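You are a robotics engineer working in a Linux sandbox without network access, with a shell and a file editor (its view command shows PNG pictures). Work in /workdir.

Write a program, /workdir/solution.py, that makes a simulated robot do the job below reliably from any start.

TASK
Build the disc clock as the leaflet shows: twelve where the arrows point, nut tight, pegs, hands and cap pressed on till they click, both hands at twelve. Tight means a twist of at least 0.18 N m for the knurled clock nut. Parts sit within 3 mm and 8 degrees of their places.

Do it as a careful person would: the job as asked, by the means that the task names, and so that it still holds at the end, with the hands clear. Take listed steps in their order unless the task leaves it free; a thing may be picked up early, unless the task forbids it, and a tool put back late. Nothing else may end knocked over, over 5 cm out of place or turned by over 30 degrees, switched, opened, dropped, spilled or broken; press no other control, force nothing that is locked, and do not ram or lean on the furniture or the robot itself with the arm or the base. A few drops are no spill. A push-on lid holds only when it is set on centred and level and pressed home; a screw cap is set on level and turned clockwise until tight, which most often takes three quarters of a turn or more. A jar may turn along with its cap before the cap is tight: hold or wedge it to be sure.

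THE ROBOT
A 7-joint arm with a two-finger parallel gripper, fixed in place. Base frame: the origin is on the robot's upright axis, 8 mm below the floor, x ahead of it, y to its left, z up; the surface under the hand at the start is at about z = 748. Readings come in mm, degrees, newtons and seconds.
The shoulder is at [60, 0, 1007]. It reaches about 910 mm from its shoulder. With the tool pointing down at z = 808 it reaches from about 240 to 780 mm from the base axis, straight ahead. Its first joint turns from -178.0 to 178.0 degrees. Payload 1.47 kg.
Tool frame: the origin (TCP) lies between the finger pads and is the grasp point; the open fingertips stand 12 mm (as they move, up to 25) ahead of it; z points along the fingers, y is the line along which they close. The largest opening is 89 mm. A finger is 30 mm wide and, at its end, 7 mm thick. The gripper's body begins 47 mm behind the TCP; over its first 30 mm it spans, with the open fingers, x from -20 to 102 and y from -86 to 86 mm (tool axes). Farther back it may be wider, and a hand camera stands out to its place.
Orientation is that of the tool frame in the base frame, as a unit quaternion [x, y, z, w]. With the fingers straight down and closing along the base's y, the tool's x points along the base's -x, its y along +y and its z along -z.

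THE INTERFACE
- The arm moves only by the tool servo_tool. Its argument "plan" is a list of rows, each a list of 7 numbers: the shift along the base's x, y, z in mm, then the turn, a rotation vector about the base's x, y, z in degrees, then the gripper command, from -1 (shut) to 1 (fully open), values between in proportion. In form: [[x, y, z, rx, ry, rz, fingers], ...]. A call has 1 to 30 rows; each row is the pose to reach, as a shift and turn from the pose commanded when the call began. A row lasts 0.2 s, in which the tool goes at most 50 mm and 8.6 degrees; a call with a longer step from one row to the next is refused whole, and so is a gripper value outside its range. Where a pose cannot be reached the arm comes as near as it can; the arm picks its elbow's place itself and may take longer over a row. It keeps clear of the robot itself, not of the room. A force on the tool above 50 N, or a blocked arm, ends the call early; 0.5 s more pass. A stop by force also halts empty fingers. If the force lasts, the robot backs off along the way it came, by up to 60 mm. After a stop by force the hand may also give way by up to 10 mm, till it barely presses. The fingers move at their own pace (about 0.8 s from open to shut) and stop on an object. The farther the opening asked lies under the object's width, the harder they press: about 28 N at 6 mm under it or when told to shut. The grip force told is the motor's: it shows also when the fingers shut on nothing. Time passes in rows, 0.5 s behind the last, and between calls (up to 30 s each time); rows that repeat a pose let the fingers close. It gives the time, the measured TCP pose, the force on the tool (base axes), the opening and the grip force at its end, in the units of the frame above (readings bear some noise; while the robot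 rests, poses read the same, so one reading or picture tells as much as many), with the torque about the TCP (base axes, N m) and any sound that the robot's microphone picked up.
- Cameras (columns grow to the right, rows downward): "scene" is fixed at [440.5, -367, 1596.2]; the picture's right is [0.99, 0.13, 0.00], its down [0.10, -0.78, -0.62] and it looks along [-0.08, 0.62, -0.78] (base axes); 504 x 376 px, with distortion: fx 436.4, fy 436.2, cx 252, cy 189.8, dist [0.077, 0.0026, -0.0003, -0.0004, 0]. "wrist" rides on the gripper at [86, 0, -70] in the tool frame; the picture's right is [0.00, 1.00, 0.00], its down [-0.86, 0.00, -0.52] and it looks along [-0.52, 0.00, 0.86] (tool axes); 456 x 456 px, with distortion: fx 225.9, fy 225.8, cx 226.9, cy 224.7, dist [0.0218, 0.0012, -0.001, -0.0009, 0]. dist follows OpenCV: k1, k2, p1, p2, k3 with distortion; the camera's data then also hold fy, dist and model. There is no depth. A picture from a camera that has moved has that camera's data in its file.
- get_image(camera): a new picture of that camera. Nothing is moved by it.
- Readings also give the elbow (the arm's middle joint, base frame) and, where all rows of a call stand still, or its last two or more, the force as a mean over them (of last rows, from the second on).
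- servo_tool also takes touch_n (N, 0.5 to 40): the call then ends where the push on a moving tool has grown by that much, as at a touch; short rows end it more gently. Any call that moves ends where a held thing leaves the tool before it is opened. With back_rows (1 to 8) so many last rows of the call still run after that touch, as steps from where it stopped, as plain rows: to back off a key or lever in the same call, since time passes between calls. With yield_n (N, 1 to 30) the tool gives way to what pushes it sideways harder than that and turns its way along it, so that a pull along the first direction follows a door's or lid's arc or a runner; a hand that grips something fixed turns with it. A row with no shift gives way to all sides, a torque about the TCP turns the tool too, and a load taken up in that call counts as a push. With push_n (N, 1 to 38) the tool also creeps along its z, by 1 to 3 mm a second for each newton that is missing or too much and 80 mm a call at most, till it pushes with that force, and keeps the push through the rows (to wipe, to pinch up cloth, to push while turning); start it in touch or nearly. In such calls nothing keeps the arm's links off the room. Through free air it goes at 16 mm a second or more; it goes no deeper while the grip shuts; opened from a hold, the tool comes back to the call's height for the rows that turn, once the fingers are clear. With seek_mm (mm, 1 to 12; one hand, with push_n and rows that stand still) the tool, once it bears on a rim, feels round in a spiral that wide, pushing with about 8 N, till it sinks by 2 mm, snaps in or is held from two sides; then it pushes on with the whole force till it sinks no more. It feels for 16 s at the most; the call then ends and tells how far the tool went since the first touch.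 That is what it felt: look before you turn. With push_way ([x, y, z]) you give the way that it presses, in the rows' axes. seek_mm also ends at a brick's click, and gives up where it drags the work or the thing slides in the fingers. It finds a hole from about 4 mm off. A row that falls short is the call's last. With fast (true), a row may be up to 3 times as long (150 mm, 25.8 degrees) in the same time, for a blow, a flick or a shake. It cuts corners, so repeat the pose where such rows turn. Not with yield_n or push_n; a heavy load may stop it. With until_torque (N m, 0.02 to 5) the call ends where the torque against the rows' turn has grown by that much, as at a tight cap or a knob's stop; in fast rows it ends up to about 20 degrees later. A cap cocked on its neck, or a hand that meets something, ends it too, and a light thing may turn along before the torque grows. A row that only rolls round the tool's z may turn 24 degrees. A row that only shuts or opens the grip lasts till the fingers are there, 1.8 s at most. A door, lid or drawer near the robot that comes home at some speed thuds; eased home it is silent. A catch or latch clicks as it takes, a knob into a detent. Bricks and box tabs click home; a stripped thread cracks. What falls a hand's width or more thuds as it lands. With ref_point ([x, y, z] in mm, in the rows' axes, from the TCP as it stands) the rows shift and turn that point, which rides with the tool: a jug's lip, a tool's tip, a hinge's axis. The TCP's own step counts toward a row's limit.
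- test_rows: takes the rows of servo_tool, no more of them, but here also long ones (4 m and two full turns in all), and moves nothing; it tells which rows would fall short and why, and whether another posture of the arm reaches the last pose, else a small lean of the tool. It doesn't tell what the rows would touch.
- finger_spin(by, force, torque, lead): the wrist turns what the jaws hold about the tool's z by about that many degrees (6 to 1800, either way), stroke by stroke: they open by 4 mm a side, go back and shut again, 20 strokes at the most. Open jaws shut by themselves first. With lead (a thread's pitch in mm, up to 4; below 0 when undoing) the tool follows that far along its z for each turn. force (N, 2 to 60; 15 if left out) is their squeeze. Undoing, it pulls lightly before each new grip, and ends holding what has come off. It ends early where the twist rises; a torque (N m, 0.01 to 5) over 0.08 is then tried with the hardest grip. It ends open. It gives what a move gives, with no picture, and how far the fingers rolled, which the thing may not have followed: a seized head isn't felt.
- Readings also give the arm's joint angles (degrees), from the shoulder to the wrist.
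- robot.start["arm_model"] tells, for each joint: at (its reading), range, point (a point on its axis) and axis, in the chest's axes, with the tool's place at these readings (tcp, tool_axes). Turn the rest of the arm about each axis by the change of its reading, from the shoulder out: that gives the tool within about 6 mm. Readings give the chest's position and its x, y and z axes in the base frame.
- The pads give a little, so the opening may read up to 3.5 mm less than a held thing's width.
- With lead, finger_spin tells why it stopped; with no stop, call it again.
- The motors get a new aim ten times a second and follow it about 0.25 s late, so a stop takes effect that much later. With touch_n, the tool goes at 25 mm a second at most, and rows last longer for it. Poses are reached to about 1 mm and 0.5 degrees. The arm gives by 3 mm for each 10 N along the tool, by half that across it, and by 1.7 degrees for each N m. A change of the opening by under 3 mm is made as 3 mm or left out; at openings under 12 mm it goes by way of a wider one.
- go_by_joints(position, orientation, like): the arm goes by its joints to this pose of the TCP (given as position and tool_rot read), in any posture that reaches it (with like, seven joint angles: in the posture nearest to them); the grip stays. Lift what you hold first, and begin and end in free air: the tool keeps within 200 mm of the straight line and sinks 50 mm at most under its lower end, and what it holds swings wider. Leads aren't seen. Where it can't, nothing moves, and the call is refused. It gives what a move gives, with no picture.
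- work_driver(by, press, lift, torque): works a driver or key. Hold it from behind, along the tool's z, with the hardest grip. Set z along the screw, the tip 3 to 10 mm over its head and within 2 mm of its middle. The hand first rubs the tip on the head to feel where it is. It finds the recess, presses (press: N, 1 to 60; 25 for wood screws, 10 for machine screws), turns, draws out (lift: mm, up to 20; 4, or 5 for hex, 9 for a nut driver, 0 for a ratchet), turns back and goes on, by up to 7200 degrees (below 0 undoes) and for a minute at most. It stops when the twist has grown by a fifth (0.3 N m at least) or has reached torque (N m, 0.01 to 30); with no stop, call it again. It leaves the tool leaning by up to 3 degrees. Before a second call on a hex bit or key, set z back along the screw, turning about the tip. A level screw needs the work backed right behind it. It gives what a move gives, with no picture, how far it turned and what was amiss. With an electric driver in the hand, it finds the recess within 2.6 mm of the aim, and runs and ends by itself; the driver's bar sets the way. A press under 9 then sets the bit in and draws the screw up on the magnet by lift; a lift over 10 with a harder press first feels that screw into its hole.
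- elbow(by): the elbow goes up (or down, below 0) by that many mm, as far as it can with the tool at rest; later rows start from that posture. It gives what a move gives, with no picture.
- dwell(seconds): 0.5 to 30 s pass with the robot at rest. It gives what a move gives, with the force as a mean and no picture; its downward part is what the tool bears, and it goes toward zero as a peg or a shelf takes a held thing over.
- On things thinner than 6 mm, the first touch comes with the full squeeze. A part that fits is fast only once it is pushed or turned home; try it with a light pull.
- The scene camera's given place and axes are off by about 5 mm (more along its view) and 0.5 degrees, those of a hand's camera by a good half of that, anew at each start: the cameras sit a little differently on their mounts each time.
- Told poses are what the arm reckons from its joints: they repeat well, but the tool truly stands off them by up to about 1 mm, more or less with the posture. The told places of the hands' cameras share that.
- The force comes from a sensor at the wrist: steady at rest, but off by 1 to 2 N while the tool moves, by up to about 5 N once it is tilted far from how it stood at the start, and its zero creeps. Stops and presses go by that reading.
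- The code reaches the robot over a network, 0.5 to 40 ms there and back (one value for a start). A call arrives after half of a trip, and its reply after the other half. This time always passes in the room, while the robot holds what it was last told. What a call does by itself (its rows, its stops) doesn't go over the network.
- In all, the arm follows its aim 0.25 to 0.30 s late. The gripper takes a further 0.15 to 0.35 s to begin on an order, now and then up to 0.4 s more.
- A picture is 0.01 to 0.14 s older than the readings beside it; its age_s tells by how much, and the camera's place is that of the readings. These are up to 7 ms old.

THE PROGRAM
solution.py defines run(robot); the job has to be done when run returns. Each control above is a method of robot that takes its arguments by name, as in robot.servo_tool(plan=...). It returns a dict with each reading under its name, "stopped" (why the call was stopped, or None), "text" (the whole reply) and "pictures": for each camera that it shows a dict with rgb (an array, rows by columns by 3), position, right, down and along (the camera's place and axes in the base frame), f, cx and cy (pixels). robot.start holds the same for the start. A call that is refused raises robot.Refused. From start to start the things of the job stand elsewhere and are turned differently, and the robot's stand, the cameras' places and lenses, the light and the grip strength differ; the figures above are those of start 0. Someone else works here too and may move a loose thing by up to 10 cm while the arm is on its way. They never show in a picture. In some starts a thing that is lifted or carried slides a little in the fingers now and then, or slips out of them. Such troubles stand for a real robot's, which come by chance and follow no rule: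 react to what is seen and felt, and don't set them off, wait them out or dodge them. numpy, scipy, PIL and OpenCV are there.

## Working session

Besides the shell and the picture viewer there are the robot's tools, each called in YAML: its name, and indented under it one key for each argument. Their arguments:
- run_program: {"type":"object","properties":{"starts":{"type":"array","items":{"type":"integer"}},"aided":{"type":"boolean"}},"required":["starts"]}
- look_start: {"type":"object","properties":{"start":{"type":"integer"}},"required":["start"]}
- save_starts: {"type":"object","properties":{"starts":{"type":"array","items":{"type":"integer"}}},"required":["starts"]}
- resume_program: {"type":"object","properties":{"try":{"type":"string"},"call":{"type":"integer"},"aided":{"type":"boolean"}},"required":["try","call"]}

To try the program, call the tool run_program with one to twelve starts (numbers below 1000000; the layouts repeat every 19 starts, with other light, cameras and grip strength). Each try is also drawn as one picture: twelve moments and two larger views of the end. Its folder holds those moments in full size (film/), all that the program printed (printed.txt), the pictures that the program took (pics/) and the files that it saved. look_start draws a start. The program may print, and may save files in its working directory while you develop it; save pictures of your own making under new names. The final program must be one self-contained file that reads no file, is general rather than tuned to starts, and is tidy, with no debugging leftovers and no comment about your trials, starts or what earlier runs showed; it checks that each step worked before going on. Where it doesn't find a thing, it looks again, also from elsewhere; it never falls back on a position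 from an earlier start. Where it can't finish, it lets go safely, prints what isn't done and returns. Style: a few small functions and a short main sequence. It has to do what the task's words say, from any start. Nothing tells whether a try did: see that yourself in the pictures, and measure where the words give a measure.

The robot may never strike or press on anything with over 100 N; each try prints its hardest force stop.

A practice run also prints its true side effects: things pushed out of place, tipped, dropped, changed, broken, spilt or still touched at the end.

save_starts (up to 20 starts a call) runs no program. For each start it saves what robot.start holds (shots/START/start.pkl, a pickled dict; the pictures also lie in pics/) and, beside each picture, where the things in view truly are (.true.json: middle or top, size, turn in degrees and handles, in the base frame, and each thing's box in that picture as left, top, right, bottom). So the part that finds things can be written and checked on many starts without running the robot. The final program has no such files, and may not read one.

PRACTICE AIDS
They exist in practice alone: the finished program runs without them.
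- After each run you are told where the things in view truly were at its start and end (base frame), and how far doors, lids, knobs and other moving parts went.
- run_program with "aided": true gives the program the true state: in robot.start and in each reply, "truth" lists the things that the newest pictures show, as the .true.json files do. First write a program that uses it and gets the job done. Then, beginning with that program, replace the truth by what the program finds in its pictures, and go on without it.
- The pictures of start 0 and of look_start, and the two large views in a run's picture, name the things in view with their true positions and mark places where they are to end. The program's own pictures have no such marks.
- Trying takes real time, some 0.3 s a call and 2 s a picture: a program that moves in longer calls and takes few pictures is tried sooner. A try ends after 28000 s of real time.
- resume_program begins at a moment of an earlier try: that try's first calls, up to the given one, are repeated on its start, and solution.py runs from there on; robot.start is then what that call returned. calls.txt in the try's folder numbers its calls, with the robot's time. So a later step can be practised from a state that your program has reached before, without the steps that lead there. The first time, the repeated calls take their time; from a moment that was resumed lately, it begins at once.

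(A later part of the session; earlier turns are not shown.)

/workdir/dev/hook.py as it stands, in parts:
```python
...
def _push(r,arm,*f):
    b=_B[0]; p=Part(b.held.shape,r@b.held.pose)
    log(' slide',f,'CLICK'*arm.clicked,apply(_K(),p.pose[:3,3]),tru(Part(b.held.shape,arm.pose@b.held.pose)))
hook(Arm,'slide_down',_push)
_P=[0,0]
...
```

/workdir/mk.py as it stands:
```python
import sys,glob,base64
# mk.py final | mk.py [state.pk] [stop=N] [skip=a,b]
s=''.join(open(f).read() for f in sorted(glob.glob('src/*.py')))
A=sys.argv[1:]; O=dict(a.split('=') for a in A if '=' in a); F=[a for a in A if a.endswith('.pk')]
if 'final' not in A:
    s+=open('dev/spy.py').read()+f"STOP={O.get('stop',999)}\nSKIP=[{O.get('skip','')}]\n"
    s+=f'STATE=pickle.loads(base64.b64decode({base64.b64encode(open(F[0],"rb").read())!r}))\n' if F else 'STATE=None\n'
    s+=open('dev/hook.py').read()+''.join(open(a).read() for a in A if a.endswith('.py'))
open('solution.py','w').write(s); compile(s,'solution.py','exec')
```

```bash
cd /workdir && cat src/50_bench.py src/60_grasp.py
```

```text
@lru_cache(maxsize=None)
def gripper(inner, outer, margin):
    """Points on the gripper, a margin off its sides, while the jaws go between two openings."""
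    tip, near, far, points = tip_of(inner), inner / 2, outer / 2, []
    for back, front, inside, outside, low, high, pitch in (
            (-15, 15, near, far + 7, tip - 12, tip, 2), (-15, 15, near, far + 13, tip - 39, tip - 12, 3.5),
            (-16, 16, near, far + 32, tip - 55, tip - 39, 6), (-16, 16, 0, min(far + 50, 88), -80, tip - 55, 8),
            (-24, 24, 0, 52, -77, -47, 8), (-38, 38, 0, 52, -150, -77, 12), (-57, -33, 0, 18, -122, -81, 8),
            (25, 107, 0, 15, -102, -60, 8), (-44, 44, 0, 56, -380, -150, 20)):
        least, most = np.array([[back - margin, inside, low], [front + margin, outside + margin, high]])
        box = lattice(*[np.linspace(start, end, int((end - start) / pitch) + 2) for start, end in zip(least, most)])
        skin = box[((box == least) | (box == most)).any(1)]
        points += [skin, skin * [1, -1, 1]]
    return np.vstack(points)


def viewpoint(point, attitude, distance, slant):
    """The tool pose from which the camera sees the point so far off, at that slant to the fingers."""
    sight = distance * np.array([-np.sin(np.radians(slant)), 0, np.cos(np.radians(slant))])
    return placed(attitude, point) @ pose(-sight - [86, 0, -70])


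class Bench:
    """The arm, and what is known of the things round it."""

    def __init__(self, robot):
        self.arm, self.camera = Arm(robot), Camera(np.eye(4), np.array([0.13, 0.25]))
        self.jig = pose(self.arm.shoulder + [340, 50, -260])    # the middle of the reach, until the jig is found
        self.fixtures, self.loose, self.built = [], [], []
        self.face = self.held = None                            # a held part's pose is in the tool frame

    def relief(self, without=()):
        things = [self.face, *self.fixtures, *self.loose, *self.built]
        return Relief([thing for thing in things if thing and thing not in without], self.jig[:3, 3])

    def reaches(self, tool):
        return self.arm.posture(tool) is not None

    def body(self, *openings):
        """Points on the hand, with what it holds."""
        hand = gripper(min(openings), max(openings), 10)
        return np.vstack([hand, apply(self.held.pose, self.held.shape.points)]) if self.held else hand

    def route(self, target, before, after):
        """The lowest way to a pose that passes over everything: how far to rise, the postures, how far to come down."""
        def is_free(postures, body):
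            return all(relief.gap(apply(arm.chain(joints)[2], body)) > 10 for joints in postures)

        arm, relief, posture = self.arm, self.relief(), self.arm.posture(target)
        if posture is None:
            raise Trouble("a pose is out of reach")
        ends = [[(lift, arm.solve(shifted(z=lift) @ end, joints, margin)) for lift in (0, 25, 50, 80, 120, 170, 240, 320)]
                for end, joints, margin in ((arm.pose, arm.joints, -15), (target, posture, 10))]
        ends = sorted(product(*ends), key=lambda pair: pair[0][0] + pair[1][0])
        drawn_in = [np.r_[joints[0], -10, 0, 130, 0, 55, joints[6]] for joints in (arm.joints, posture)]
        for detour, ((rise, first), (fall, last)) in product(([], drawn_in), ends):
            postures = [first, *detour, last]
            if (first is not None and last is not None and is_free([first], self.body(before, after))
                    and is_free(np.vstack(np.linspace(postures[:-1], postures[1:], 40)), self.body(after))):
                return rise, postures[1:], fall
        raise Trouble("there is no free way")

    def travel(self, target, opening=None):
        arm, width = self.arm, round(self.arm.reading["width"])
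        rise, (*detour, last), fall = self.route(target, width, width if opening is None else opening)
        if rise:
            self.expect_free(arm.move(shifted(z=rise) @ arm.pose, step=20))
        if opening not in (None, arm.opening):
            arm.grip(opening)
        for joints in detour:
            self.expect_free(arm.jump(arm.chain(joints)[2], joints))
        self.expect_free(arm.jump(shifted(z=fall) @ target, last))
        if fall:
            self.expect_free(arm.move(target, step=20, rest=2))

    def expect_free(self, stopped):
        if self.held and (self.arm.reading["width"] < 1.5 or "left the tool" in (stopped or "")):
            name, self.held = self.held.shape.name, None
            raise Trouble(f"the {name} slipped out")
        if stopped and "left the tool" not in stopped:
            raise Trouble(stopped)

    def look(self):
        """A picture from where the hand is, with the fingers blanked out."""
        half, tip = self.arm.reading["width"] / 2, tip_of(self.arm.reading["width"])
        finger = np.vstack([lattice([-16, 16], [half, half + 7], tip), lattice([-16, 16], [half, half + 45], -45)])
        hidden = [finger, finger * [1, -1, 1], lattice([-20, 24], [-60, 60], [-47, -70])]
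        picture = self.arm.robot.get_image(camera="wrist")["pictures"]["wrist"]
        return View(self.camera, picture, [apply(self.arm.pose, piece) for piece in hidden])

    def look_from(self, tools):
        views = []
        for tool in tools:
            self.travel(tool, WIDEST)
            views.append(self.look())
        return views

    def vantage(self, relief, point, side, sights):
        """The first free pose in reach that shows the point from that side of the arm, or None."""
        outward = self.arm.outward(point)
        for (distance, slant), lean in product(sights, (0, 12, 24)):
            tool = viewpoint(point, pointing(outward, lean) @ turned(z=-side), distance, slant)
            if (relief.gap(apply(tool, gripper(WIDEST, WIDEST, 10))) > 13
                    and relief.in_sight(point, apply(tool, [86, 0, -70])) and self.reaches(tool)):
                return tool
        return None

    def look_round(self, point, sights=((160, 42), (190, 38), (230, 30))):
        """Close pictures of a point from three sides."""
        relief = self.relief()
        point = np.r_[point[:2], max(relief.under(point), point[2])]
        tools = {side: self.vantage(relief, point, side, sights) for side in range(-140, 141, 20)}
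        sides = [side for side, tool in tools.items() if tool is not None]
        if len(sides) < 3:
            raise Trouble("a place cannot be seen")
        trio = max(combinations(sides, 3), key=lambda trio: min(np.diff([*trio, trio[0] + 360]).min(), 100)
                   - sum(abs(side) / 100 + tools[side][2, 3] / 5 for side in trio))
        return self.look_from([tools[side] for side in trio[::-1 if self.arm.joints[6] < 0 else 1]])

    def take_stock(self, views, centre, half):
        """Replaces what was known of the loose parts round a place by what the pictures show."""
        found = list(find_parts(views, self.relief(self.loose), centre, half, self.fixtures + self.built))
        self.loose = found + [part for part in self.loose if apart(part.middle, centre) > half - 5
                              and all(apart(part.middle, other.middle) > 8 for other in found)]

    def scan(self, wide=False):
        """Looks over the table for loose parts."""
        relief = self.relief()
        spots = lattice([-150, -20, 110], range(-440, 300, 145), 0) if wide else lattice([-110, 70], [0, -190, -380], 0)
        spots = [np.r_[spot[:2], relief.under(spot)] for spot in apply(self.jig, spots)]
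        tools = [self.vantage(relief, spot, 0, [(230, 15), (260, 25)]) for spot in spots]
        self.take_stock(self.look_from([tool for tool in tools if tool is not None]), np.mean(spots, 0), 520 if wide else 380)

    def examine(self, part):
        """Takes a close look at a loose part and its neighbours; gives the part as it is now."""
        self.take_stock(self.look_round(apply(part.pose, part.shape.middle + [part.shape.length / 4, 0, 0])), part.middle, 45)
        found = [other for other in self.loose if other.shape is part.shape and apart(other.middle, part.middle) < 22]
        if not found:
            raise Trouble(f"the {part.shape.name} is not where it was")
        return min(found, key=lambda other: apart(other.middle, part.middle))


# ---------------------------------------------------------------- finding the kit

def find_face(bench, views):
    """Finds the face, and from its ring of holes the camera's true seat and the colour of the wood."""
    guesses = [best_fit(DIAL, [pose(middle, (0, 0, yaw)) for yaw in (0, 10, 20)], [view], [20, 20, 30, 0, 0, 10], (8, 6, 4, 3, 2))
               for middle, sides, _, view in wooden_things(views, bench.jig[:3, 3] + 20 * UP) if abs(sides - 205).max() < 30]
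    face, match = max(guesses, key=lambda guess: guess[1], default=(None, 0))
    if match < 0.3:
        raise Trouble("the face is not in sight")
    middle, outward = apply(face, FACE.height * UP), bench.arm.outward(face[:3, 3])
    close = bench.look_from(filter(bench.reaches, [
        viewpoint(middle, pointing(outward + side, lean), 215, 20)
        for side, lean in ((-120, 0), (-40, 0), (40, 0), (120, 0), (90, 30), (0, -15), (0, 40))]))
    face, match = fit(DIAL, face, close + views, [20, 20, 30, 0, 0, 10], (12, 10, 8, 5, 3, 2, 2), calibrate=True)
    if match < 0.6:
        raise Trouble("the pictures of the face do not agree")
    patch = apply(face, lattice(range(-60, 61, 3), range(-60, 61, 3), FACE.height))
    bench.camera.wood = np.median([np.median(sample(view.chroma, view.pixels(patch)), 0) for view in close], 0)
    for view in views:
        view.maps.clear()
    return toward_twelve(face, close)


def find_leaflet(views, jig):
    """The leaflet's foot is the straight line behind the kit where the table gives way to something brighter."""
    lines = []
    for frame in (jig @ shifted(230) @ turned(z=yaw) for yaw in range(-36, 37)):
        grid = apply(frame, lattice(range(-150, 150, 3), range(-450, 450, 10), 0).reshape(90, -1, 3))
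        shades = np.array([sample(view.shade, pixels) * (sample(view.open, pixels) > 0.99)
                           for view in views for pixels in [view.pixels(grid)]])
        seen = np.minimum(shades[..., 3:], shades[..., :-3]) > 0
        rise = (np.clip(shades[..., 3:] - shades[..., :-3], -0.4, 0.4) * seen).sum(0)
        score = ndimage.uniform_filter1d((rise + 0.01) / (seen.sum(0) + 0.1), 42, axis=0, mode="constant")
        lines.append((score.max(), placed(frame, grid[:, 1:-2].reshape(-1, 3)[score.argmax()])))
    return max(lines, key=lambda line: line[0])[1]


def find_fixtures(bench, views, table):
    """Finds jig, peg board and tray, and turns the jig's frame the way its arrows point."""
    things = list(wooden_things(views, np.r_[bench.jig[:2, 3], table + 12]))
    for shape in (JIG, PEG_BOARD, TRAY):
        guesses = [pose([*middle[:2], table], (0, 0, yaw)) for middle, sides, yaw, _ in things
                   if abs(sides - np.ptp(shape.corners, axis=0)[:2]).max() < 28]
        where, match = best_fit(shape, guesses, views, [20, 20, 0, 0, 0, 10], (8, 5, 3, 2))
        if match < 0.3:
            raise Trouble(f"the {shape.name} is not in sight")
        bench.fixtures.append(Part(shape, where))
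    jig, board, tray = bench.fixtures
    bench.jig = jig.pose
    bench.fixtures.append(Part(MOVEMENT, jig.pose))
    close = bench.look_from([viewpoint(apply(part.pose, 30 * UP), pointing(bench.arm.outward(part.middle) + side, lean), 200, 22)
                             for part, side, lean in ((jig, -80, 0), (jig, 80, 0), (board, 0, 12), (tray, 0, 24))])
    for part in (jig, board, tray):
        part.pose, _ = fit(part.shape, part.pose, close, [5, 5, 2, 0, 0, 3])
    arrows, match = best_fit(ARROWS, [jig.pose @ turned(z=yaw) for yaw in (0, 90, 180, 270)], close[:2], [3, 3, 3, 0, 0, 2], (5, 3, 2, 2))
    if match < 0.4:
        raise Trouble("the arrows cannot be made out")
    bench.jig = placed(arrows, [*jig.pose[:2, 3], table])
    posts = tray.pose @ turned(z=180 * (tray.pose[:, 0] @ arrows[:, 0] < 0))
    bench.fixtures += [Part(POSTS, posts), Part(RAILS, bench.face.pose @ shifted(z=-RAILS.height)),
                       Part(LEAFLET, find_leaflet(views + close, bench.jig)), Part(KEEP_OUT, bench.jig)]


def survey(bench, attempt):
    bench.fixtures, bench.face, bench.camera.mount = [], None, np.eye(4)
    views = bench.look_from([pose(bench.arm.shoulder, (0, 0, yaw + 12 * attempt * (-1) ** attempt)) @ shifted(360, 0, 125)
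                             @ pointing(0, 25) for yaw in (-25, 15, 55)])
    bench.face = Part(FACE, find_face(bench, views))
    find_fixtures(bench, views, bench.face.pose[2, 3] - RAILS.height)
    bench.scan()


# ---------------------------------------------------------------- taking and setting down

HOVER = 32
UPRIGHT = 8         # a part tilted less than this is taken to stand
OVERTURNED = 110    # a part tilted further than this cannot be stood up in one move


@dataclass
class Grasp:
    tool: np.ndarray
    width: int
    opening: int
    score: float


def best_grasp(part, relief, yaw, lean, exact):
    """The best grip with the tool turned that way. An exact one leaves the part's foot free."""
    shape, tool = part.shape, placed(pointing(yaw, lean), part.middle)
    across = apply(inv(tool) @ part.pose, shape.corners)[:, 1]
    width = round(np.ptp(across))
    tip, span = tip_of(width), 0 if exact else shape.length
    tool = tool @ shifted(0, (across.max() + across.min()) / 2, -tip)
    sides, rises = np.arange(-15 - span, 15.1 + span, 1.5), np.arange(-7, 14, 0.5)
    shifts = apply(turned(z=yaw), lattice(sides, 0, rises)).reshape(len(sides), -1, 3)
    axis, length = (apply(inv(tool), apply(part.pose, line) - shifts[:, :, None]) for line in
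                    (np.outer(np.linspace(*shape.band, 12), UP), np.linspace([0, 0, 2], [span, 0, 2], 20)))
    hold, on_blade = (np.clip(np.minimum(15 - abs(line[..., 0]), tip - line[..., 2]) / 4, 0, 1).mean(2) for line in (axis, length))
    if span:
        hold = np.maximum(hold * (abs(part.pose[2, 2]) > 0.9), 3 * on_blade)
    if exact:
        pads = apply(inv(part.pose), apply(tool, lattice([-15, 15], 0, tip)) + shifts[:, :, None])
        hold *= pads[..., 2].min(2) > max(shape.band[0] + 0.9, 2.2 * norm(part.pose[:2, 2]))
    elif tilt_of(part.pose) > OVERTURNED and not span:
        hold *= sides[:, None] > 8
    options = []
    for slack, margin, merit in ((12, 4, 0.45), (8, 2.5, 0.3), (5, 1.2, 0)):
        body = apply(tool, gripper(width if exact else width // 3, width + slack, margin))
        gaps = np.array([[relief.gap(body + shift)] for shift in shifts[:, 0]]) + rises - rises[0]
        scores = np.where((gaps > 0.2 + 0.7 * exact) & (hold > 0.3), hold + merit - abs(sides[:, None]) / 150 - abs(lean) / 60, -np.inf)
        options.append(Grasp(pose(shifts.reshape(-1, 3)[scores.argmax()]) @ tool, width, width + slack, scores.max()))
    return max(options, key=lambda grasp: grasp.score)


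def grasps(bench, part, exact, leans):
    """The free grips on a part that the arm reaches, the best first."""
    relief, found, tilted = bench.relief([part]), [], np.sin(np.radians(tilt_of(part.pose)))
    heading = bearing(part.pose[:, 0 if part.shape.length else 2])
    any_way = not part.shape.length and not (exact and tilted > 0.02)
    for turn, lean in product(range(0, 360, 15 if any_way else 180), {sign * lean for lean in leans for sign in (1, -1)}):
        grasp = best_grasp(part, relief, heading + turn, lean, exact)
        grasp.score -= tilted * abs(np.sin(np.radians(turn)) if part.shape in (DISC, NUT) else np.sin(np.radians(2 * turn)) / 2)
        grasp.score -= abs(wrapped(heading + turn - bench.arm.outward(part.middle))) / 2000
        found.append(grasp)
    return (grasp for grasp in sorted(found, key=lambda grasp: -grasp.score)
            if grasp.score > -np.inf and bench.reaches(shifted(z=HOVER + 8) @ grasp.tool))


def way_down(bench, relief, part, grasp, places, any_yaw=True, drop=0):
    """The first of the places, turned as suits the arm, where the gripped part can be let go, or None."""
    def fall(place):
        return max(-relief.gap(apply(place @ grip, body)), 0)

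    def awkwardness(place):
        tool = place @ grip
        front = place[:, 0] if part.shape.length else place[:, 2] if 5 < tilt_of(place) < 175 else tool[:, 0]
        return (fall(place) + abs(apart(apply(tool, -300 * UP), bench.arm.shoulder) - 420) / 200
                - front @ turned(z=bench.arm.outward(tool[:3, 3]))[:, 0])

    grip, body = inv(part.pose) @ grasp.tool, gripper(grasp.width, grasp.width + 7, 1.5)
    for place in places:
        options = [spun(place, 0, 0, yaw) for yaw in range(0, 360 if any_yaw else 1, 10)]
        for option in sorted((option for option in options if fall(option) <= drop), key=awkwardness):
            option = shifted(z=fall(option)) @ option
            if all(bench.reaches(shifted(z=lift) @ option @ grip) for lift in (0, 60)):
                return option
    return None


def pick(bench, part, grasp):
    arm = bench.arm
    bench.travel(shifted(z=HOVER) @ grasp.tool, grasp.opening)
    if arm.move(grasp.tool, step=4, rest=1, touch_n=5) and arm.pose[2, 3] > grasp.tool[2, 3] + 2:
        raise Trouble(f"the fingers met something beside the {part.shape.name}")
    if arm.grip(0) < 2:
        arm.grip(grasp.opening)
        raise Trouble(f"the fingers missed the {part.shape.name}")
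    held = inv(arm.pose) @ part.pose
    held[1, 3] = (inv(grasp.tool) @ part.pose)[1, 3]
    bench.held, arm.clicked = Part(part.shape, held), False
    bench.loose.remove(part)


def let_go(bench):
    """Opens the fingers a little; gives the part as it then stands."""
    part = Part(bench.held.shape, bench.arm.pose @ bench.held.pose)
    bench.arm.grip(min(round(bench.arm.reading["width"]) + 8, WIDEST))
    bench.held = None
    bench.loose.append(part)
    return part


def set_down(bench, place):
    tool = place @ inv(bench.held.pose)
    bench.travel(shifted(z=12) @ tool)
    bench.arm.move(shifted(z=-3) @ tool, step=1, touch_n=3)
    bench.expect_free(None)
    return let_go(bench)


def free_spots(bench, part, reserved=()):
    """Places on the table with room all round, and more of it toward tall things; those near the part first."""
    relief = Relief([*reserved, bench.face, *bench.fixtures, *bench.loose], bench.jig[:3, 3])
    spots = apply(bench.jig, lattice(range(-110, 111, 10), range(-430, 250, 10), 0))
    relief.heights = np.minimum(*[cv2.distanceTransform(np.uint8(relief.heights < relief.table + height), cv2.DIST_L2, 5) - extra
                                  for height, extra in ((1, 0), (22, 20))])
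    merit = (np.minimum(relief.under(spots), 50 + part.shape.length) - apart(spots, part.middle) / 50
             - np.maximum(apart(spots, bench.arm.shoulder) - 580, 0) / 3
             - 3 * Relief([Part(WORK_ROOM, bench.jig)], bench.jig[:3, 3]).under(spots))
    chosen = []
    for spot in spots[np.argsort(-merit)]:
        if all(apart(spot, other) > 45 for other in chosen) and (not chosen or relief.under(spot) > 30):
            chosen.append(spot)
    return chosen[:8]


def places_on_face(bench):
    """Free places on the face, which is high enough for the hand to lie level beside it."""
    relief, sides = bench.relief(), sorted(range(0, 360, 15), key=lambda side: abs(wrapped(side - FREE_SIDE)))
    places = [bench.face.pose @ turned(z=side) @ shifted(radius, 0, FACE.height) for radius in (62, 48) for side in sides]
    return [place for place in places if relief.gap(apply(place, circle(12, 1))) > 0]


def ways_to_stand(bench, part, spots):
    stands = [peg.pose @ shifted(z=RED_PEG.height) for peg in bench.built[::-1] if peg.shape is RED_PEG is not part.shape]
    places = places_on_face(bench) + stands + [pose(spot) for spot in spots]
    return ((grasp, places, 0) for grasp in grasps(bench, part, True, (0, 4, 8, 15, 22, 30)))


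def ways_to_park(bench, part, spots, turn, leans=(0, 10, 20), drop=13):
    """Grips and places that bring a part to a free spot, turned toward upright by so many degrees."""
    for grasp in grasps(bench, part, False, leans):
        hinge = np.cross(part.pose[:3, 2], UP) if 1 < tilt_of(part.pose) < 160 else grasp.tool[:3, 1]
        resting = Part(part.shape, spun(part.pose, *hinge / norm(hinge) * turn))
        yield grasp, [pose(spot - resting.lowest) @ resting.pose for spot in spots], drop


def rearrange(bench, part, reserved=()):
    """Stands a peg or the cap up if one move does that; else brings the part to where there is room, if it can."""
    relief, tilt, spots = bench.relief([part]), tilt_of(part.pose), free_spots(bench, part, reserved)
    if reserved or tilt < 1:
        better = []
    elif part.shape.length and tilt > OVERTURNED:
        better = ways_to_park(bench, part, spots, 112, (28, 36), 25)
    elif part.shape.length or part.shape.radius > 10:
        better = ways_to_park(bench, part, spots, tilt if tilt < 20 else 40)
    elif tilt > OVERTURNED:
        better = chain(ways_to_park(bench, part, [place[:3, 3] for place in places_on_face(bench)], tilt - 90, (0, 4), 2),
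                       ways_to_park(bench, part, spots, tilt - 100))
    else:
        better = ways_to_stand(bench, part, spots)
    for grasp, places, drop in chain(better, ways_to_park(bench, part, spots, 0)):
        place = way_down(bench, relief, part, grasp, places, drop=drop)
        if place is not None:
            pick(bench, part, grasp)
            return set_down(bench, place)
    return None


def improve(bench, part):
    """Rearranges a part or, if it is hemmed in, parks a neighbour; gives the part as it then lies."""
    def distance(other):
        return apart(apply(part.pose, part.shape.corners)[:, None], apply(other.pose, other.shape.points)).min()

    moved = rearrange(bench, part)
    neighbours = sorted((other for other in bench.loose if other is not part and distance(other) < 30), key=distance)
    if not moved and not any(rearrange(bench, bench.examine(other), [part]) for other in neighbours):
        raise Trouble(f"the {part.shape.name} cannot be taken where it lies")
    return bench.examine(moved or part)
```

```bash
cd /workdir && cat src/10_geometry.py src/20_kit.py src/30_vision.py src/35_finding.py; cat T; cat L
```

```text
"""Builds the disc clock: face, centre disc, nut, red pegs, brown pegs, hour hand, minute hand, cap.

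Lengths are in mm and angles in degrees. A pose is a 4 x 4 matrix. A part's frame has its origin at
the foot of its axis, z up that axis and, for the face and the hands, x toward twelve.
"""
from contextlib import suppress
from dataclasses import dataclass
from functools import lru_cache
from itertools import chain, combinations, product

import cv2
import numpy as np
from numpy.linalg import inv, norm
from scipy import ndimage
from scipy.spatial.transform import Rotation

UP = np.array([0.0, 0.0, 1.0])


class Trouble(Exception):
    """A step did not work out."""


# ---------------------------------------------------------------- geometry

def pose(at=(0, 0, 0), turn=(0, 0, 0)):
    result = np.eye(4)
    result[:3, :3] = cv2.Rodrigues(np.radians(np.array(turn, float)))[0]
    result[:3, 3] = at
    return result


def shifted(x=0, y=0, z=0):
    return pose((x, y, z))


def turned(x=0, y=0, z=0):
    return pose(turn=(x, y, z))


def placed(frame, at):
    """The frame's orientation at another position."""
    result = frame.copy()
    result[:3, 3] = at
    return result


def spun(frame, *turn):
    """The frame turned where it stands, by a rotation vector in base axes."""
    return placed(turned(*turn) @ frame, frame[:3, 3])


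def apply(frame, points):
    return np.asarray(points, float) @ frame[:3, :3].T + frame[:3, 3]


def step_between(start, end):
    """Shift and rotation vector, in base axes, that lead from one pose to another."""
    turn = Rotation.from_matrix(end[:3, :3] @ start[:3, :3].T).as_rotvec(degrees=True)
    return np.r_[end[:3, 3] - start[:3, 3], turn]


def bearing(vector):
    return np.degrees(np.arctan2(vector[1], vector[0]))


def apart(first, second):
    """The level distance between points."""
    return norm(first[..., :2] - second[..., :2], axis=-1)


def tilt_of(frame):
    return np.degrees(np.arccos(np.clip(frame[2, 2], -1, 1)))


def wrapped(angle):
    return (angle + 180) % 360 - 180


def lattice(xs, ys, zs):
    return np.stack(np.meshgrid(xs, ys, zs), -1).reshape(-1, 3).astype(float)


def circle(radius, z, count=24):
    angles = np.linspace(0, 2 * np.pi, count, endpoint=False)
    return np.c_[radius * np.cos(angles), radius * np.sin(angles), np.full(count, z)]


def lathe(*rings):
    return np.vstack([circle(radius, z) for radius, z in rings])


def block(length, width, height):
    return lattice([-length / 2, length / 2], [-width / 2, width / 2], [0, height])


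def blade(stations, heights):
    """A shape that is mirrored about y = 0, from (x, half width) pairs."""
    return np.vstack([lattice(x, [-half, half], heights) for x, half in stations])


# ---------------------------------------------------------------- the kit

@dataclass(eq=False)
class Shape:
    name: str
    colour: str
    pieces: list            # convex pieces, each given by its corners
    radius: float = 0       # of the round side that the fingers hold
    band: tuple = (0, 0)    # from where to where that side reaches along the axis
    length: float = 0       # of a hand, from its axis to its point

    def __post_init__(self):
        self.corners = np.vstack(self.pieces)
        self.height = self.corners[:, 2].max()
        self.middle = np.mean(self.band) * UP
        self.points = np.vstack(np.linspace(self.corners, self.middle, 6, endpoint=False))


@dataclass(eq=False)
class Part:
    shape: Shape
    pose: np.ndarray
    match: float = 1        # how well it agrees with the pictures

    @property
    def middle(self):
        return apply(self.pose, self.shape.middle)

    @property
    def lowest(self):
        """The point under the middle that is level with the lowest corner."""
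        return np.r_[self.middle[:2], apply(self.pose, self.shape.corners)[:, 2].min()]


STEM, HUB = lathe((3.5, 0), (4, 0.7), (4, 6)), lathe((8, 0), (8, 6.3), (7.2, 7))
RED_PEG = Shape("red peg", "red", [STEM, lathe((10, 6), (10, 16.5), (8.6, 18))], 10, (6, 17))
BROWN_PEG = Shape("brown peg", "brown", [STEM, lathe((7, 6), (7, 16.5), (5.6, 18))], 7, (6, 17))
DISC = Shape("centre disc", "brown", [lathe((25.2, 0), (25.2, 5), (24.2, 6))], 25, (0, 6))
NUT = Shape("nut", "brass", [lathe((13, 0), (13, 7.5), (12.4, 8))], 13, (0, 8))
CAP = Shape("cap", "brass", [lathe((6.4, 0), (6.4, 7.3), (5.6, 9.1), (3.9, 10))], 6.5, (0, 8))
HOUR_HAND = Shape("hour hand", "blue", [HUB, blade([(0, 6.3), (39, 4.1), (47, 0.3)], [0, 4])], 8, (0, 7), 47)
MINUTE_HAND = Shape("minute hand", "green", [HUB, blade([(0, 5.1), (62, 3.5), (69, 0.5)], [0, 4])], 8, (0, 7), 69)
SMALL_PARTS = {DISC: 1, NUT: 1, RED_PEG: 4, BROWN_PEG: 8, HOUR_HAND: 1, MINUTE_HAND: 1, CAP: 1}

FACE = Shape("face", "wood", [np.vstack([circle(100, 0, 90), circle(100, 15, 90)])], 100, (0, 15))
DIAL = Shape("dial", "dark", [circle(4.7, 0) + hole for hole in circle(83, FACE.height, 12)])
HOLE = Shape("hole", "dark", [circle(4.7, 0)])
RAILS = Shape("face's rest", "wood", [block(124, 108, 25)])
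JIG = Shape("jig", "wood", [block(150, 150, 30)])
MOVEMENT = Shape("movement", "brass", [block(55, 55, 38), lathe((4, 38), (4, 60)), lathe((2, 60), (2, 81))], 22)
ARROWS = Shape("arrows", "light", [blade(outline, 38) + [0, side, 0] for side in (-17.2, 17.2) for outline in
                                   ([(-16.5, 2.8), (9, 2.8)], [(6.5, 7.8), (22.5, 0)])])
PEG_BOARD = Shape("peg board", "wood", [block(146, 196, 12)])
TRAY = Shape("tray", "wood", [block(115, 195, 6)])
POSTS = Shape("tray's posts", "wood", [block(6, 8, 14) + place for place in lattice([-4, -30.5], [-26, -72], 0)]
              + [circle(radius, 14) + [x, y, 0] for x, y, radius in ((27, 65, 14), (-36, 65, 9), (-36, 18, 5.8))])
LEAFLET = Shape("leaflet", "light", [block(400, 450, 35 + 2.6 * back) + [195 + back, 0, 0] for back in range(0, 101, 10)])
KEEP_OUT = Shape("room left to the things beside the kit", "light",
                 [block(600, 300, height) - [0, 150 + beside, 0] for beside, height in ((485, 55), (545, 200))])
FREE_SIDE = 130     # from twelve, anticlockwise: where the hand has room to lie level
WORK_ROOM = Shape("room for the face and the level hand", "light",
                  [circle(126, 5), apply(turned(z=FREE_SIDE) @ shifted(200), block(220, 100, 5))])


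# ---------------------------------------------------------------- seeing

@dataclass
class Camera:
    mount: np.ndarray       # the true camera frame within the told one
    wood: np.ndarray        # the chroma that the kit's wood has in this light


class View:
    """A wrist picture, with where it was taken from."""

    def __init__(self, camera, picture, fingers=()):
        self.camera, self.lens = camera, picture
        self.rgb = cv2.GaussianBlur(picture["rgb"].astype(np.float32), (0, 0), 0.7)
        self.told = pose(picture["position"])
        self.told[:3, :3] = np.transpose([picture["right"], picture["down"], picture["along"]])
        self.shade, self.chroma = np.log(self.rgb[..., 1] + 4), -np.diff(np.log(self.rgb + 4))
        self.maps = {}
        self.open = np.pad(np.ones(np.subtract(self.rgb.shape[:2], 6), np.float32), 3)
        for finger in fingers:
            outline = cv2.convexHull(self.pixels(finger).astype(np.int32))
            cv2.fillConvexPoly(self.open, outline, 0)

    @property
    def frame(self):
        return self.told @ self.camera.mount

    def pixels(self, points):
        lens, local = self.lens, apply(inv(self.frame), points)
        x, y = np.moveaxis(local[..., :2] / np.maximum(local[..., 2:], 10), -1, 0)
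        k1, k2, p1, p2, k3 = lens["dist"]
        r = np.minimum(x * x + y * y, 4)
        gain = 1 + r * (k1 + r * (k2 + r * k3))
        return np.stack([lens["f"] * (x * gain + 2 * p1 * x * y + p2 * (r + 2 * x * x)) + lens["cx"],
                         lens["fy"] * (y * gain + 2 * p2 * x * y + p1 * (r + 2 * y * y)) + lens["cy"]], -1)

    def likeness(self, colour):
        """A map from -1 to 1 that is positive where the picture has that colour."""
        if colour not in self.maps:
            self.maps[colour] = np.clip(self.measure(colour), -1, 1).astype(np.float32)
        return self.maps[colour]

    def measure(self, colour):
        if colour in ("dark", "light"):
            kind = cv2.MORPH_BLACKHAT if colour == "dark" else cv2.MORPH_TOPHAT
            return cv2.morphologyEx(self.shade, kind, np.ones((23, 23))) / 0.2 - 2
        red, yellow = np.moveaxis(self.chroma - self.camera.wood, -1, 0)
        ruddy = red - 0.6 * yellow      # zero for wood and for grey things, lit or shaded
        if colour == "fringe":          # the blurred edges of red and blue things look brown
            return ndimage.binary_dilation(ndimage.binary_opening((ruddy > 0.42) | (yellow < -0.5), iterations=2), iterations=4)
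        if colour == "brown":           # bright wood bleeds into the hue of small dark things
            return np.where(self.likeness("fringe"), -1, (ruddy - 0.07) / 0.07 + 0.3 * self.likeness("dark"))
        if colour == "brass":
            glare = ndimage.binary_dilation(self.rgb[..., 1] > 247, iterations=3)
            glare &= ndimage.binary_dilation(ndimage.binary_opening(yellow > 0.5), iterations=20)
            return np.where(glare, 1, (yellow - 0.3) / 0.15)
        return {"red": (ruddy - 0.38) / 0.2,
                "green": np.minimum(-ruddy - 0.2, -red - 0.25) / 0.15,
                "blue": (-yellow - 0.48) / 0.12,
                "wood": np.minimum(yellow + 0.15, 0.2 - abs(ruddy)) / 0.1}[colour]

    def shows(self, colour, points):
        """The likeness at these points in space; 0 where they are out of sight."""
        return sample(self.likeness(colour) * self.open, self.pixels(points))


def sample(image, pixels):
    grid = pixels.astype(np.float32)
    if grid.ndim == 2:
        return cv2.remap(image, grid[None], None, cv2.INTER_LINEAR)[0]
    return cv2.remap(image, grid, None, cv2.INTER_LINEAR)


def level_grid(centre, half, pitch):
    steps = np.arange(-half, half + pitch / 2, pitch)
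    return lattice(steps, steps, 0).reshape(len(steps), -1, 3) + centre


def outline(shape, where, view):
    """Points in space on the shape's silhouette, and its outward normals in the picture."""
    hulls = []
    for piece in shape.pieces:
        corners = apply(where, piece)
        pixels = view.pixels(corners)
        order = cv2.convexHull(pixels.astype(np.float32), returnPoints=False)[:, 0]
        order = np.r_[order, order[0]]
        edges = np.diff(pixels[order], axis=0)
        lengths = norm(edges, axis=1) + 1e-9
        normals = edges[:, ::-1] * [1, -1] / lengths[:, None]
        run = np.r_[0, np.cumsum(lengths)]
        marks = np.arange(0, run[-1], max(2, run[-1] / 150))
        points = np.transpose([np.interp(marks, run, axis) for axis in corners[order].T])
        hulls.append((points, normals[np.searchsorted(run, marks, "right") - 1],
                      normals, (normals * pixels[order[:-1]]).sum(1)))
    points, normals = (np.vstack([hull[k] for hull in hulls]) for k in (0, 1))
    just_outside = view.pixels(points) + normals
    keep = sample(view.open, just_outside) > 0.99
    if shape.colour == "brown":
        keep &= sample(view.likeness("fringe"), just_outside) < 0.5
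    for _, _, sides, offsets in hulls:
        keep &= (just_outside @ sides.T - offsets).max(1) > 0
    return points[keep], normals[keep]


def edge_offsets(view, colour, pixels, normals, reach):
    """How far along each normal the colour ends, in pixels, and how clearly it does."""
    steps = np.arange(-reach - 2, reach + 2.1, 0.5)
    profile = sample(view.likeness(colour), pixels[:, None] + steps[:, None] * normals[:, None])
    total = np.cumsum(profile, 1)
    clarity = np.clip(np.minimum(total.max(1), total.max(1) - total[:, -1]) / 2, 0, 1)
    rough = steps[total.argmax(1)] + 0.25
    across = rough[:, None] + np.arange(-2.25, 2.3, 0.5)
    colours = sample(view.rgb, pixels[:, None] + across[..., None] * normals[:, None])
    contrast = colours[:, :1] - colours[:, -1:]
    cover = ((colours - colours[:, -1:]) * contrast).sum(2) / ((contrast ** 2).sum(2) + 1e-6)
    return rough + np.clip(np.clip(cover, 0, 1).sum(1) / 2 - 2.5, -1, 1), clarity


def edge_equations(shape, where, view, reach, visible):
    """Silhouette points, how fast each crosses its edge as it moves, its offset and its clarity."""
    points, normals = outline(shape, where, view)
    if visible:
        keep = visible(points, view.frame[:3, 3])
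        points, normals = points[keep], normals[keep]
    if not len(points):
        return points, points, np.zeros(0), np.zeros(0)
    pixels = view.pixels(points[:, None] + np.vstack([np.zeros(3), 0.1 * np.eye(3)]))
    slopes = ((pixels[:, 1:] - pixels[:, :1]) * normals[:, None]).sum(2) / 0.1
    return (points, slopes) + edge_offsets(view, shape.colour, pixels[:, 0], normals, reach)


def motion_rows(frame, points, slopes):
    """How the edges move with a small shift and turn along the frame's axes."""
    slopes = slopes @ frame[:3, :3]
    return np.c_[slopes, np.radians(np.cross(apply(inv(frame), points), slopes))]


def fit(shape, where, views, loose, reaches=(6, 4, 3, 2, 2), axes=np.eye(4), pivot=None, visible=None, calibrate=False):
    """Moves a shape till its silhouette lies on the pictures' edges; gives the pose and the share that does.

    loose tells how far the first guess may be off along and about the axes. With calibrate, the camera's
    seat on its mount is solved for as well.
    """
    stiffness = 1 / np.maximum(np.r_[loose, np.multiply(calibrate, [4, 4, 4, 0.5, 0.5, 0.5])], 1e-4) ** 2
    moved, match = np.zeros(12), 0
    for reach in reaches:
        hinge = placed(axes, apply(where, shape.middle if pivot is None else pivot))
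        found = [edge_equations(shape, where, view, reach, visible) for view in views]
        rows = np.vstack([np.c_[motion_rows(hinge, *edges[:2]), -motion_rows(view.frame, *edges[:2])]
                          for view, edges in zip(views, found)])
        offsets, clarity = (np.concatenate([edges[k] for edges in found]) for k in (2, 3))
        if len(offsets) < 8:
            return where, 0
        change = np.zeros(12)
        for scale in (reach, reach / 2, reach / 4):
            weighted = rows.T * clarity / (1 + ((offsets - rows @ change) / scale) ** 2)
            change = np.linalg.solve(weighted @ rows + np.diag(stiffness), weighted @ offsets - stiffness * moved)
        moved += change
        where = hinge @ pose(change[:3], change[3:6]) @ inv(hinge) @ where
        if calibrate:
            views[0].camera.mount = views[0].camera.mount @ pose(change[6:9], change[9:])
        match = np.mean(clarity * np.exp(-(offsets - rows @ change) ** 2))
    return where, match


def patches(mask, grid):
    """The connected patches of a mask over a level grid, each as its points."""
    labels, _ = ndimage.label(mask)
    return [grid[window][labels[window] == k + 1] for k, window in enumerate(ndimage.find_objects(labels))]


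def wooden_things(views, centre):
    """Middle, sides (the shorter first) and the shorter side's bearing of every large wooden patch."""
    grid = level_grid(centre, 800, 2)
    for view in views:
        wood = ndimage.binary_opening(view.shows("wood", grid) > 0, iterations=2)
        for patch in patches(wood, grid):
            middle, sides, angle = cv2.minAreaRect(patch[:, :2].astype(np.float32))
            if min(sides) > 80:
                yield np.r_[middle, centre[2]], np.sort(sides), angle + 90 * (sides[0] > sides[1]), view


def best_fit(shape, guesses, views, loose, reaches):
    fits = [fit(shape, guess, views, loose, reaches) for guess in guesses]
    return max(fits, key=lambda result: result[1], default=(None, 0))


def toward_twelve(face, views):
    """Turns the face's frame so that x points at the widest of its four numerals."""
    def ink(frame, patch):
        return np.mean([np.maximum(view.shows("dark", apply(frame, patch)), 0) for view in views])

    frames = [face @ turned(z=angle) for angle in range(0, 360, 30)]
    numeral = lattice(range(46, 66), range(-10, 11), FACE.height)
    first = max(range(3), key=lambda k: sum(ink(frame, numeral) for frame in frames[k::3]))
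    return max(frames[first::3], key=lambda frame: ink(frame, lattice(range(42, 70), range(-15, 16), FACE.height)))


class Relief:
    """How high things stand over each square millimetre of the table."""

    def __init__(self, things, centre):
        self.origin, self.table = centre[:2] - 1000, centre[2]
        self.heights = np.full((2000, 2000), self.table, np.float32)
        pieces = [apply(thing.pose, piece) for thing in things for piece in thing.shape.pieces]
        for piece in sorted(pieces, key=lambda corners: corners[:, 2].max()):
            hull = cv2.convexHull(np.rint(piece[:, :2] - self.origin).astype(np.int32))
            cv2.fillConvexPoly(self.heights, hull, piece[:, 2].max())

    def under(self, points):
        cells = np.clip(np.rint(points[..., :2] - self.origin).astype(int), 0, len(self.heights) - 1)
        return self.heights[cells[..., 1], cells[..., 0]]

    def gap(self, points):
        return (points[..., 2] - self.under(points)).min()

    def in_sight(self, points, eye):
        rays = (eye - points) / (eye - points)[..., 2:]
        return np.all([points[..., 2] + rise > self.under(points + rise * rays) for rise in (3, 6, 10, 20, 35)], 0)


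def attitudes(shape, heading):
    """The ways in which a part may have come to rest, upright first."""
    if shape.length:
        return [turned(z=heading) @ turned(x=roll) for roll in (0, 45, -45, 90, -90, 135, -135, 180)]
    tilts = [35, 90] if shape in (DISC, NUT) else [60, 120]
    tipped = [turned(z=yaw + tilt / 2) @ turned(y=tilt) for tilt in tilts for yaw in range(0, 360, 60)]
    return [turned()] + tipped + [turned(y=180)] * (shape not in (DISC, NUT))


def plausibility(shape, where, views, relief):
    """Favours a pose that rests on something, and that stands or lies square."""
    points, tilt = apply(where, shape.points), tilt_of(where)
    supports = np.unique(relief.under(points))
    merit = 0.04 * (abs(wrapped(4 * tilt)) < 0.1) + 0.04 * (tilt < 0.1 and not shape.length)
    if tilt < 15:
        supports = np.r_[supports, supports[supports > relief.table + 10] - shape.band[0]]
    if tilt < 30 and shape is RED_PEG:      # upside down it has the same outline, but its stem shows within that
        top = apply(where, lathe((2, 18), (4, 18), (6, 18)))
        merit -= 2 * max(min(sample(view.shade, view.pixels(top)).std() for view in views) - 0.1, 0)
    return merit - 0.03 * abs(points[:, 2].min() - supports).min()


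def recognise(shape, middle, heading, views, relief):
    """The part that lies about there, in the pose that matches the pictures best."""
    def refined(attitude, middle, loose, reaches=(4, 3, 2, 2)):
        where, match = fit(shape, placed(attitude, middle) @ pose(-shape.middle), views, loose, reaches, visible=relief.in_sight)
        return Part(shape, where, match + plausibility(shape, where, views, relief))

    fits = [refined(attitude, middle, [9, 9, 6, 15, 15, 15], (12, 8, 5, 3, 2)) for attitude in attitudes(shape, heading)]
    for part in fits[:1] + sorted(fits[1:], key=lambda part: -part.match)[:4]:
        hinge = np.cross(UP, part.pose[:3, 2]) + 1e-9
        square = turned(*hinge / norm(hinge) * -wrapped(4 * tilt_of(part.pose)) / 4) @ part.pose
        fits += [refined(square, part.middle, [4, 4, 4, 0, 0, 20]), refined(part.pose, part.middle, [4, 4, 4, 20, 20, 20])]
    return max(fits, key=lambda part: part.match)


def find_parts(views, relief, centre, half, fixed):
    """The loose parts that the pictures show round a place, among the fixed things."""
    grid = level_grid(centre, half + 40, 1)
    grid[..., 2] = relief.under(grid) + 8
    bounds = Relief([thing for thing in fixed if thing.shape in (LEAFLET, KEEP_OUT)], np.r_[centre[:2], relief.table])
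    inside = (abs(grid - centre)[..., :2].max(2) < half) & (bounds.under(grid) < relief.table + 1)
    sights = [(view, view.pixels(grid), relief.in_sight(grid, eye) * (100 / norm(grid - eye, axis=2)) ** 6)
              for view in views for eye in [view.frame[:3, 3]]]
    for colour in dict.fromkeys(shape.colour for shape in SMALL_PARTS):
        votes = sum(sample(view.likeness(colour) * view.open, pixels) * weight for view, pixels, weight in sights)
        room = ndimage.distance_transform_edt(ndimage.binary_fill_holes(votes > 0))
        wanted = np.all([inside] + [apart(grid, thing.middle) > thing.shape.radius + 4
                                    for thing in fixed if thing.shape.colour == colour], 0)
        while (room * wanted).max() > 3.5:
            cell = np.unravel_index((room * wanted).argmax(), room.shape)
            spot, distance = grid[cell], apart(grid, grid[cell])
            shapes = sorted((shape for shape in SMALL_PARTS if shape.colour == colour),
                            key=lambda shape: abs(0.9 * shape.radius - room[cell]))
            part = Part(shapes[0], pose(spot), 0)
            if room[cell] >= room[distance < 3].max():
                heading = bearing(grid[(room > 0) & (distance < 40)].mean(0) - spot)
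                for shape in shapes:
                    if part.match < 0.6:
                        part = max(part, recognise(shape, spot, heading, views, relief), key=lambda part: part.match)
            if part.match > 0.38 and all(norm(part.middle - thing.middle) > 6 for thing in fixed):
                fixed = [*fixed, part]
                yield part
            room[distance < part.shape.radius + part.shape.length + 5] = 0


#!/bin/bash
# T run : troubles per step
for d in $(ls -d runs/$1*); do echo -n "## ${d#runs/}: "; grep -E '^===|TROUBLE|^END|Error' $d/log.txt | sed "s/=== mount \[('\(...\)[^,]*, \([0-9]*\))\] call \([0-9]*\).*/\1\2@\3/; s/=== \([a-z_]*\).*/\1/; s/!!! TROUBLE the /!/; s/ call \([0-9]*\)$/#\1/" | grep -v 'found no way' | tr '\n' ' '; echo; done
#!/bin/bash
for d in $(ls -d runs/$1*); do echo "##### $d"; grep -v '^#' $d/log.txt | cut -c1-${2:-220}; tail -4 $d/printed.txt; done
```

```bash
cd /workdir && sed -i "s/log(' slide',f,/log(' slide',f[1:],/; s/^hook(Arm,'slide_down',_push)/hook(Arm,'slide_down',_push); hook(Arm,'touch_down',_push)/" dev/hook.py && python mk.py && cat dev/spy.py && cat t_rel.py && nproc
```

```text
import sys, pickle, time, base64, traceback
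np.set_printoptions(suppress=True,linewidth=200,precision=1)
LOG=open('log.txt','w')
def log(*a): print(*a,file=LOG,flush=True)
class Spy:
    SKIP=('time','position','tool_rot','wrist_','width','gripper_force','joint','elbow','chest','truth','mean force')
    def __init__(s,robot): s.r=robot; s.start=robot.start; s.Refused=robot.Refused; s.n=0; s.K=np.eye(4); s.last=robot.start; s.truth=None
    def __getattr__(s,name):
        def f(**kw):
            s.n+=1
            a={k:(len(v) if k=='plan' else np.round(v,1).tolist() if k in('push_way','like') else v) for k,v in kw.items() if k not in('position','orientation')}
            try: r=getattr(s.r,name)(**kw)
            except s.Refused as e: log(f'#{s.n}',name,a,'REFUSED',e); raise
            s.truth=r.get('truth')
            if name=='get_image':
                r['reading']={k:v for k,v in s.last.items() if k not in('pictures','truth')}; pickle.dump(r,open(f'im_{s.n:04d}.pkl','wb')); log(f'#{s.n} image')
            elif 'position' in r:
                s.last=r
                log(f'#{s.n}',name[:5],a or '',f"t{r['time']:.0f}",apply(s.K,r['position']),'F',s.K[:3,:3]@r['wrist_force'],'w',r['width'],'q',np.round(r['joint angles']).astype(int)[[2,4,6]],s.near(r),' | '.join(l for l in r['text'].split('\n') if not l.startswith(s.SKIP)))
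            else: log(f'#{s.n}',name,r['text'])
            return r
        return f
    def near(s,r):
        if not r.get('truth'): return ''
        T=pose(r['position'],Rotation.from_quat(r['tool_rot']).as_rotvec(degrees=True)); tip=apply(T,[0,0,22])
        t=min(r['truth'],key=lambda t:norm(t['centre']-tip)-(15 if 'hand' in t['name'] else 0))
        if norm(t['centre']-tip)>70: return ''
        return f"<{t['name'][6:11]} {apply(s.K,t['centre'])} in{apply(inv(T),t['centre'])} tilt {t['tilt']}/{180-tilt_of(T):.0f}>"
# releases over holes in all runs: residual force, tilt, height before and after
import re,glob,sys
import numpy as np
pat=re.compile(r'^#(\d+) (\w+) +(\{.*?\})? ?t\d+ \[(.*?)\] F \[(.*?)\] w ([\d.]+) q .*?<(.{5}) \[(.*?)\] in\[(.*?)\] tilt (\d+)/')
v=lambda s:np.array(s.split(),float)
for f in sorted(sum((glob.glob(f'runs/{r}*/log.txt') for r in sys.argv[1:]),[])):
    L=[m.groups() for m in map(pat.match,open(f)) if m]
    for a,b in zip(L,L[1:]):
        c=v(a[7]); 
        if 12<float(a[5])<21 and float(b[5])>float(a[5])+.5 and a[6] in('brown','red p') and abs(np.hypot(c[0]-255,c[1])-83)<4 and c[2]<62 and float(a[5])<(15 if a[6]=='brown' else 20.5) and v(a[8])[2]<28:
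            d=v(b[7])-c; ok=np.linalg.norm(d[:2])<2.5 and int(b[9])<12 and b[6]==a[6]
            print(f[5:8],f[14:16],a[0],a[6][:3],'dF',(v(a[4])-v(b[4])).round(1),'z',c[2],'t',a[9],'->',*((f'{v(b[7])[2]} t{b[9]}',) if ok else ('POP',)))
2
```

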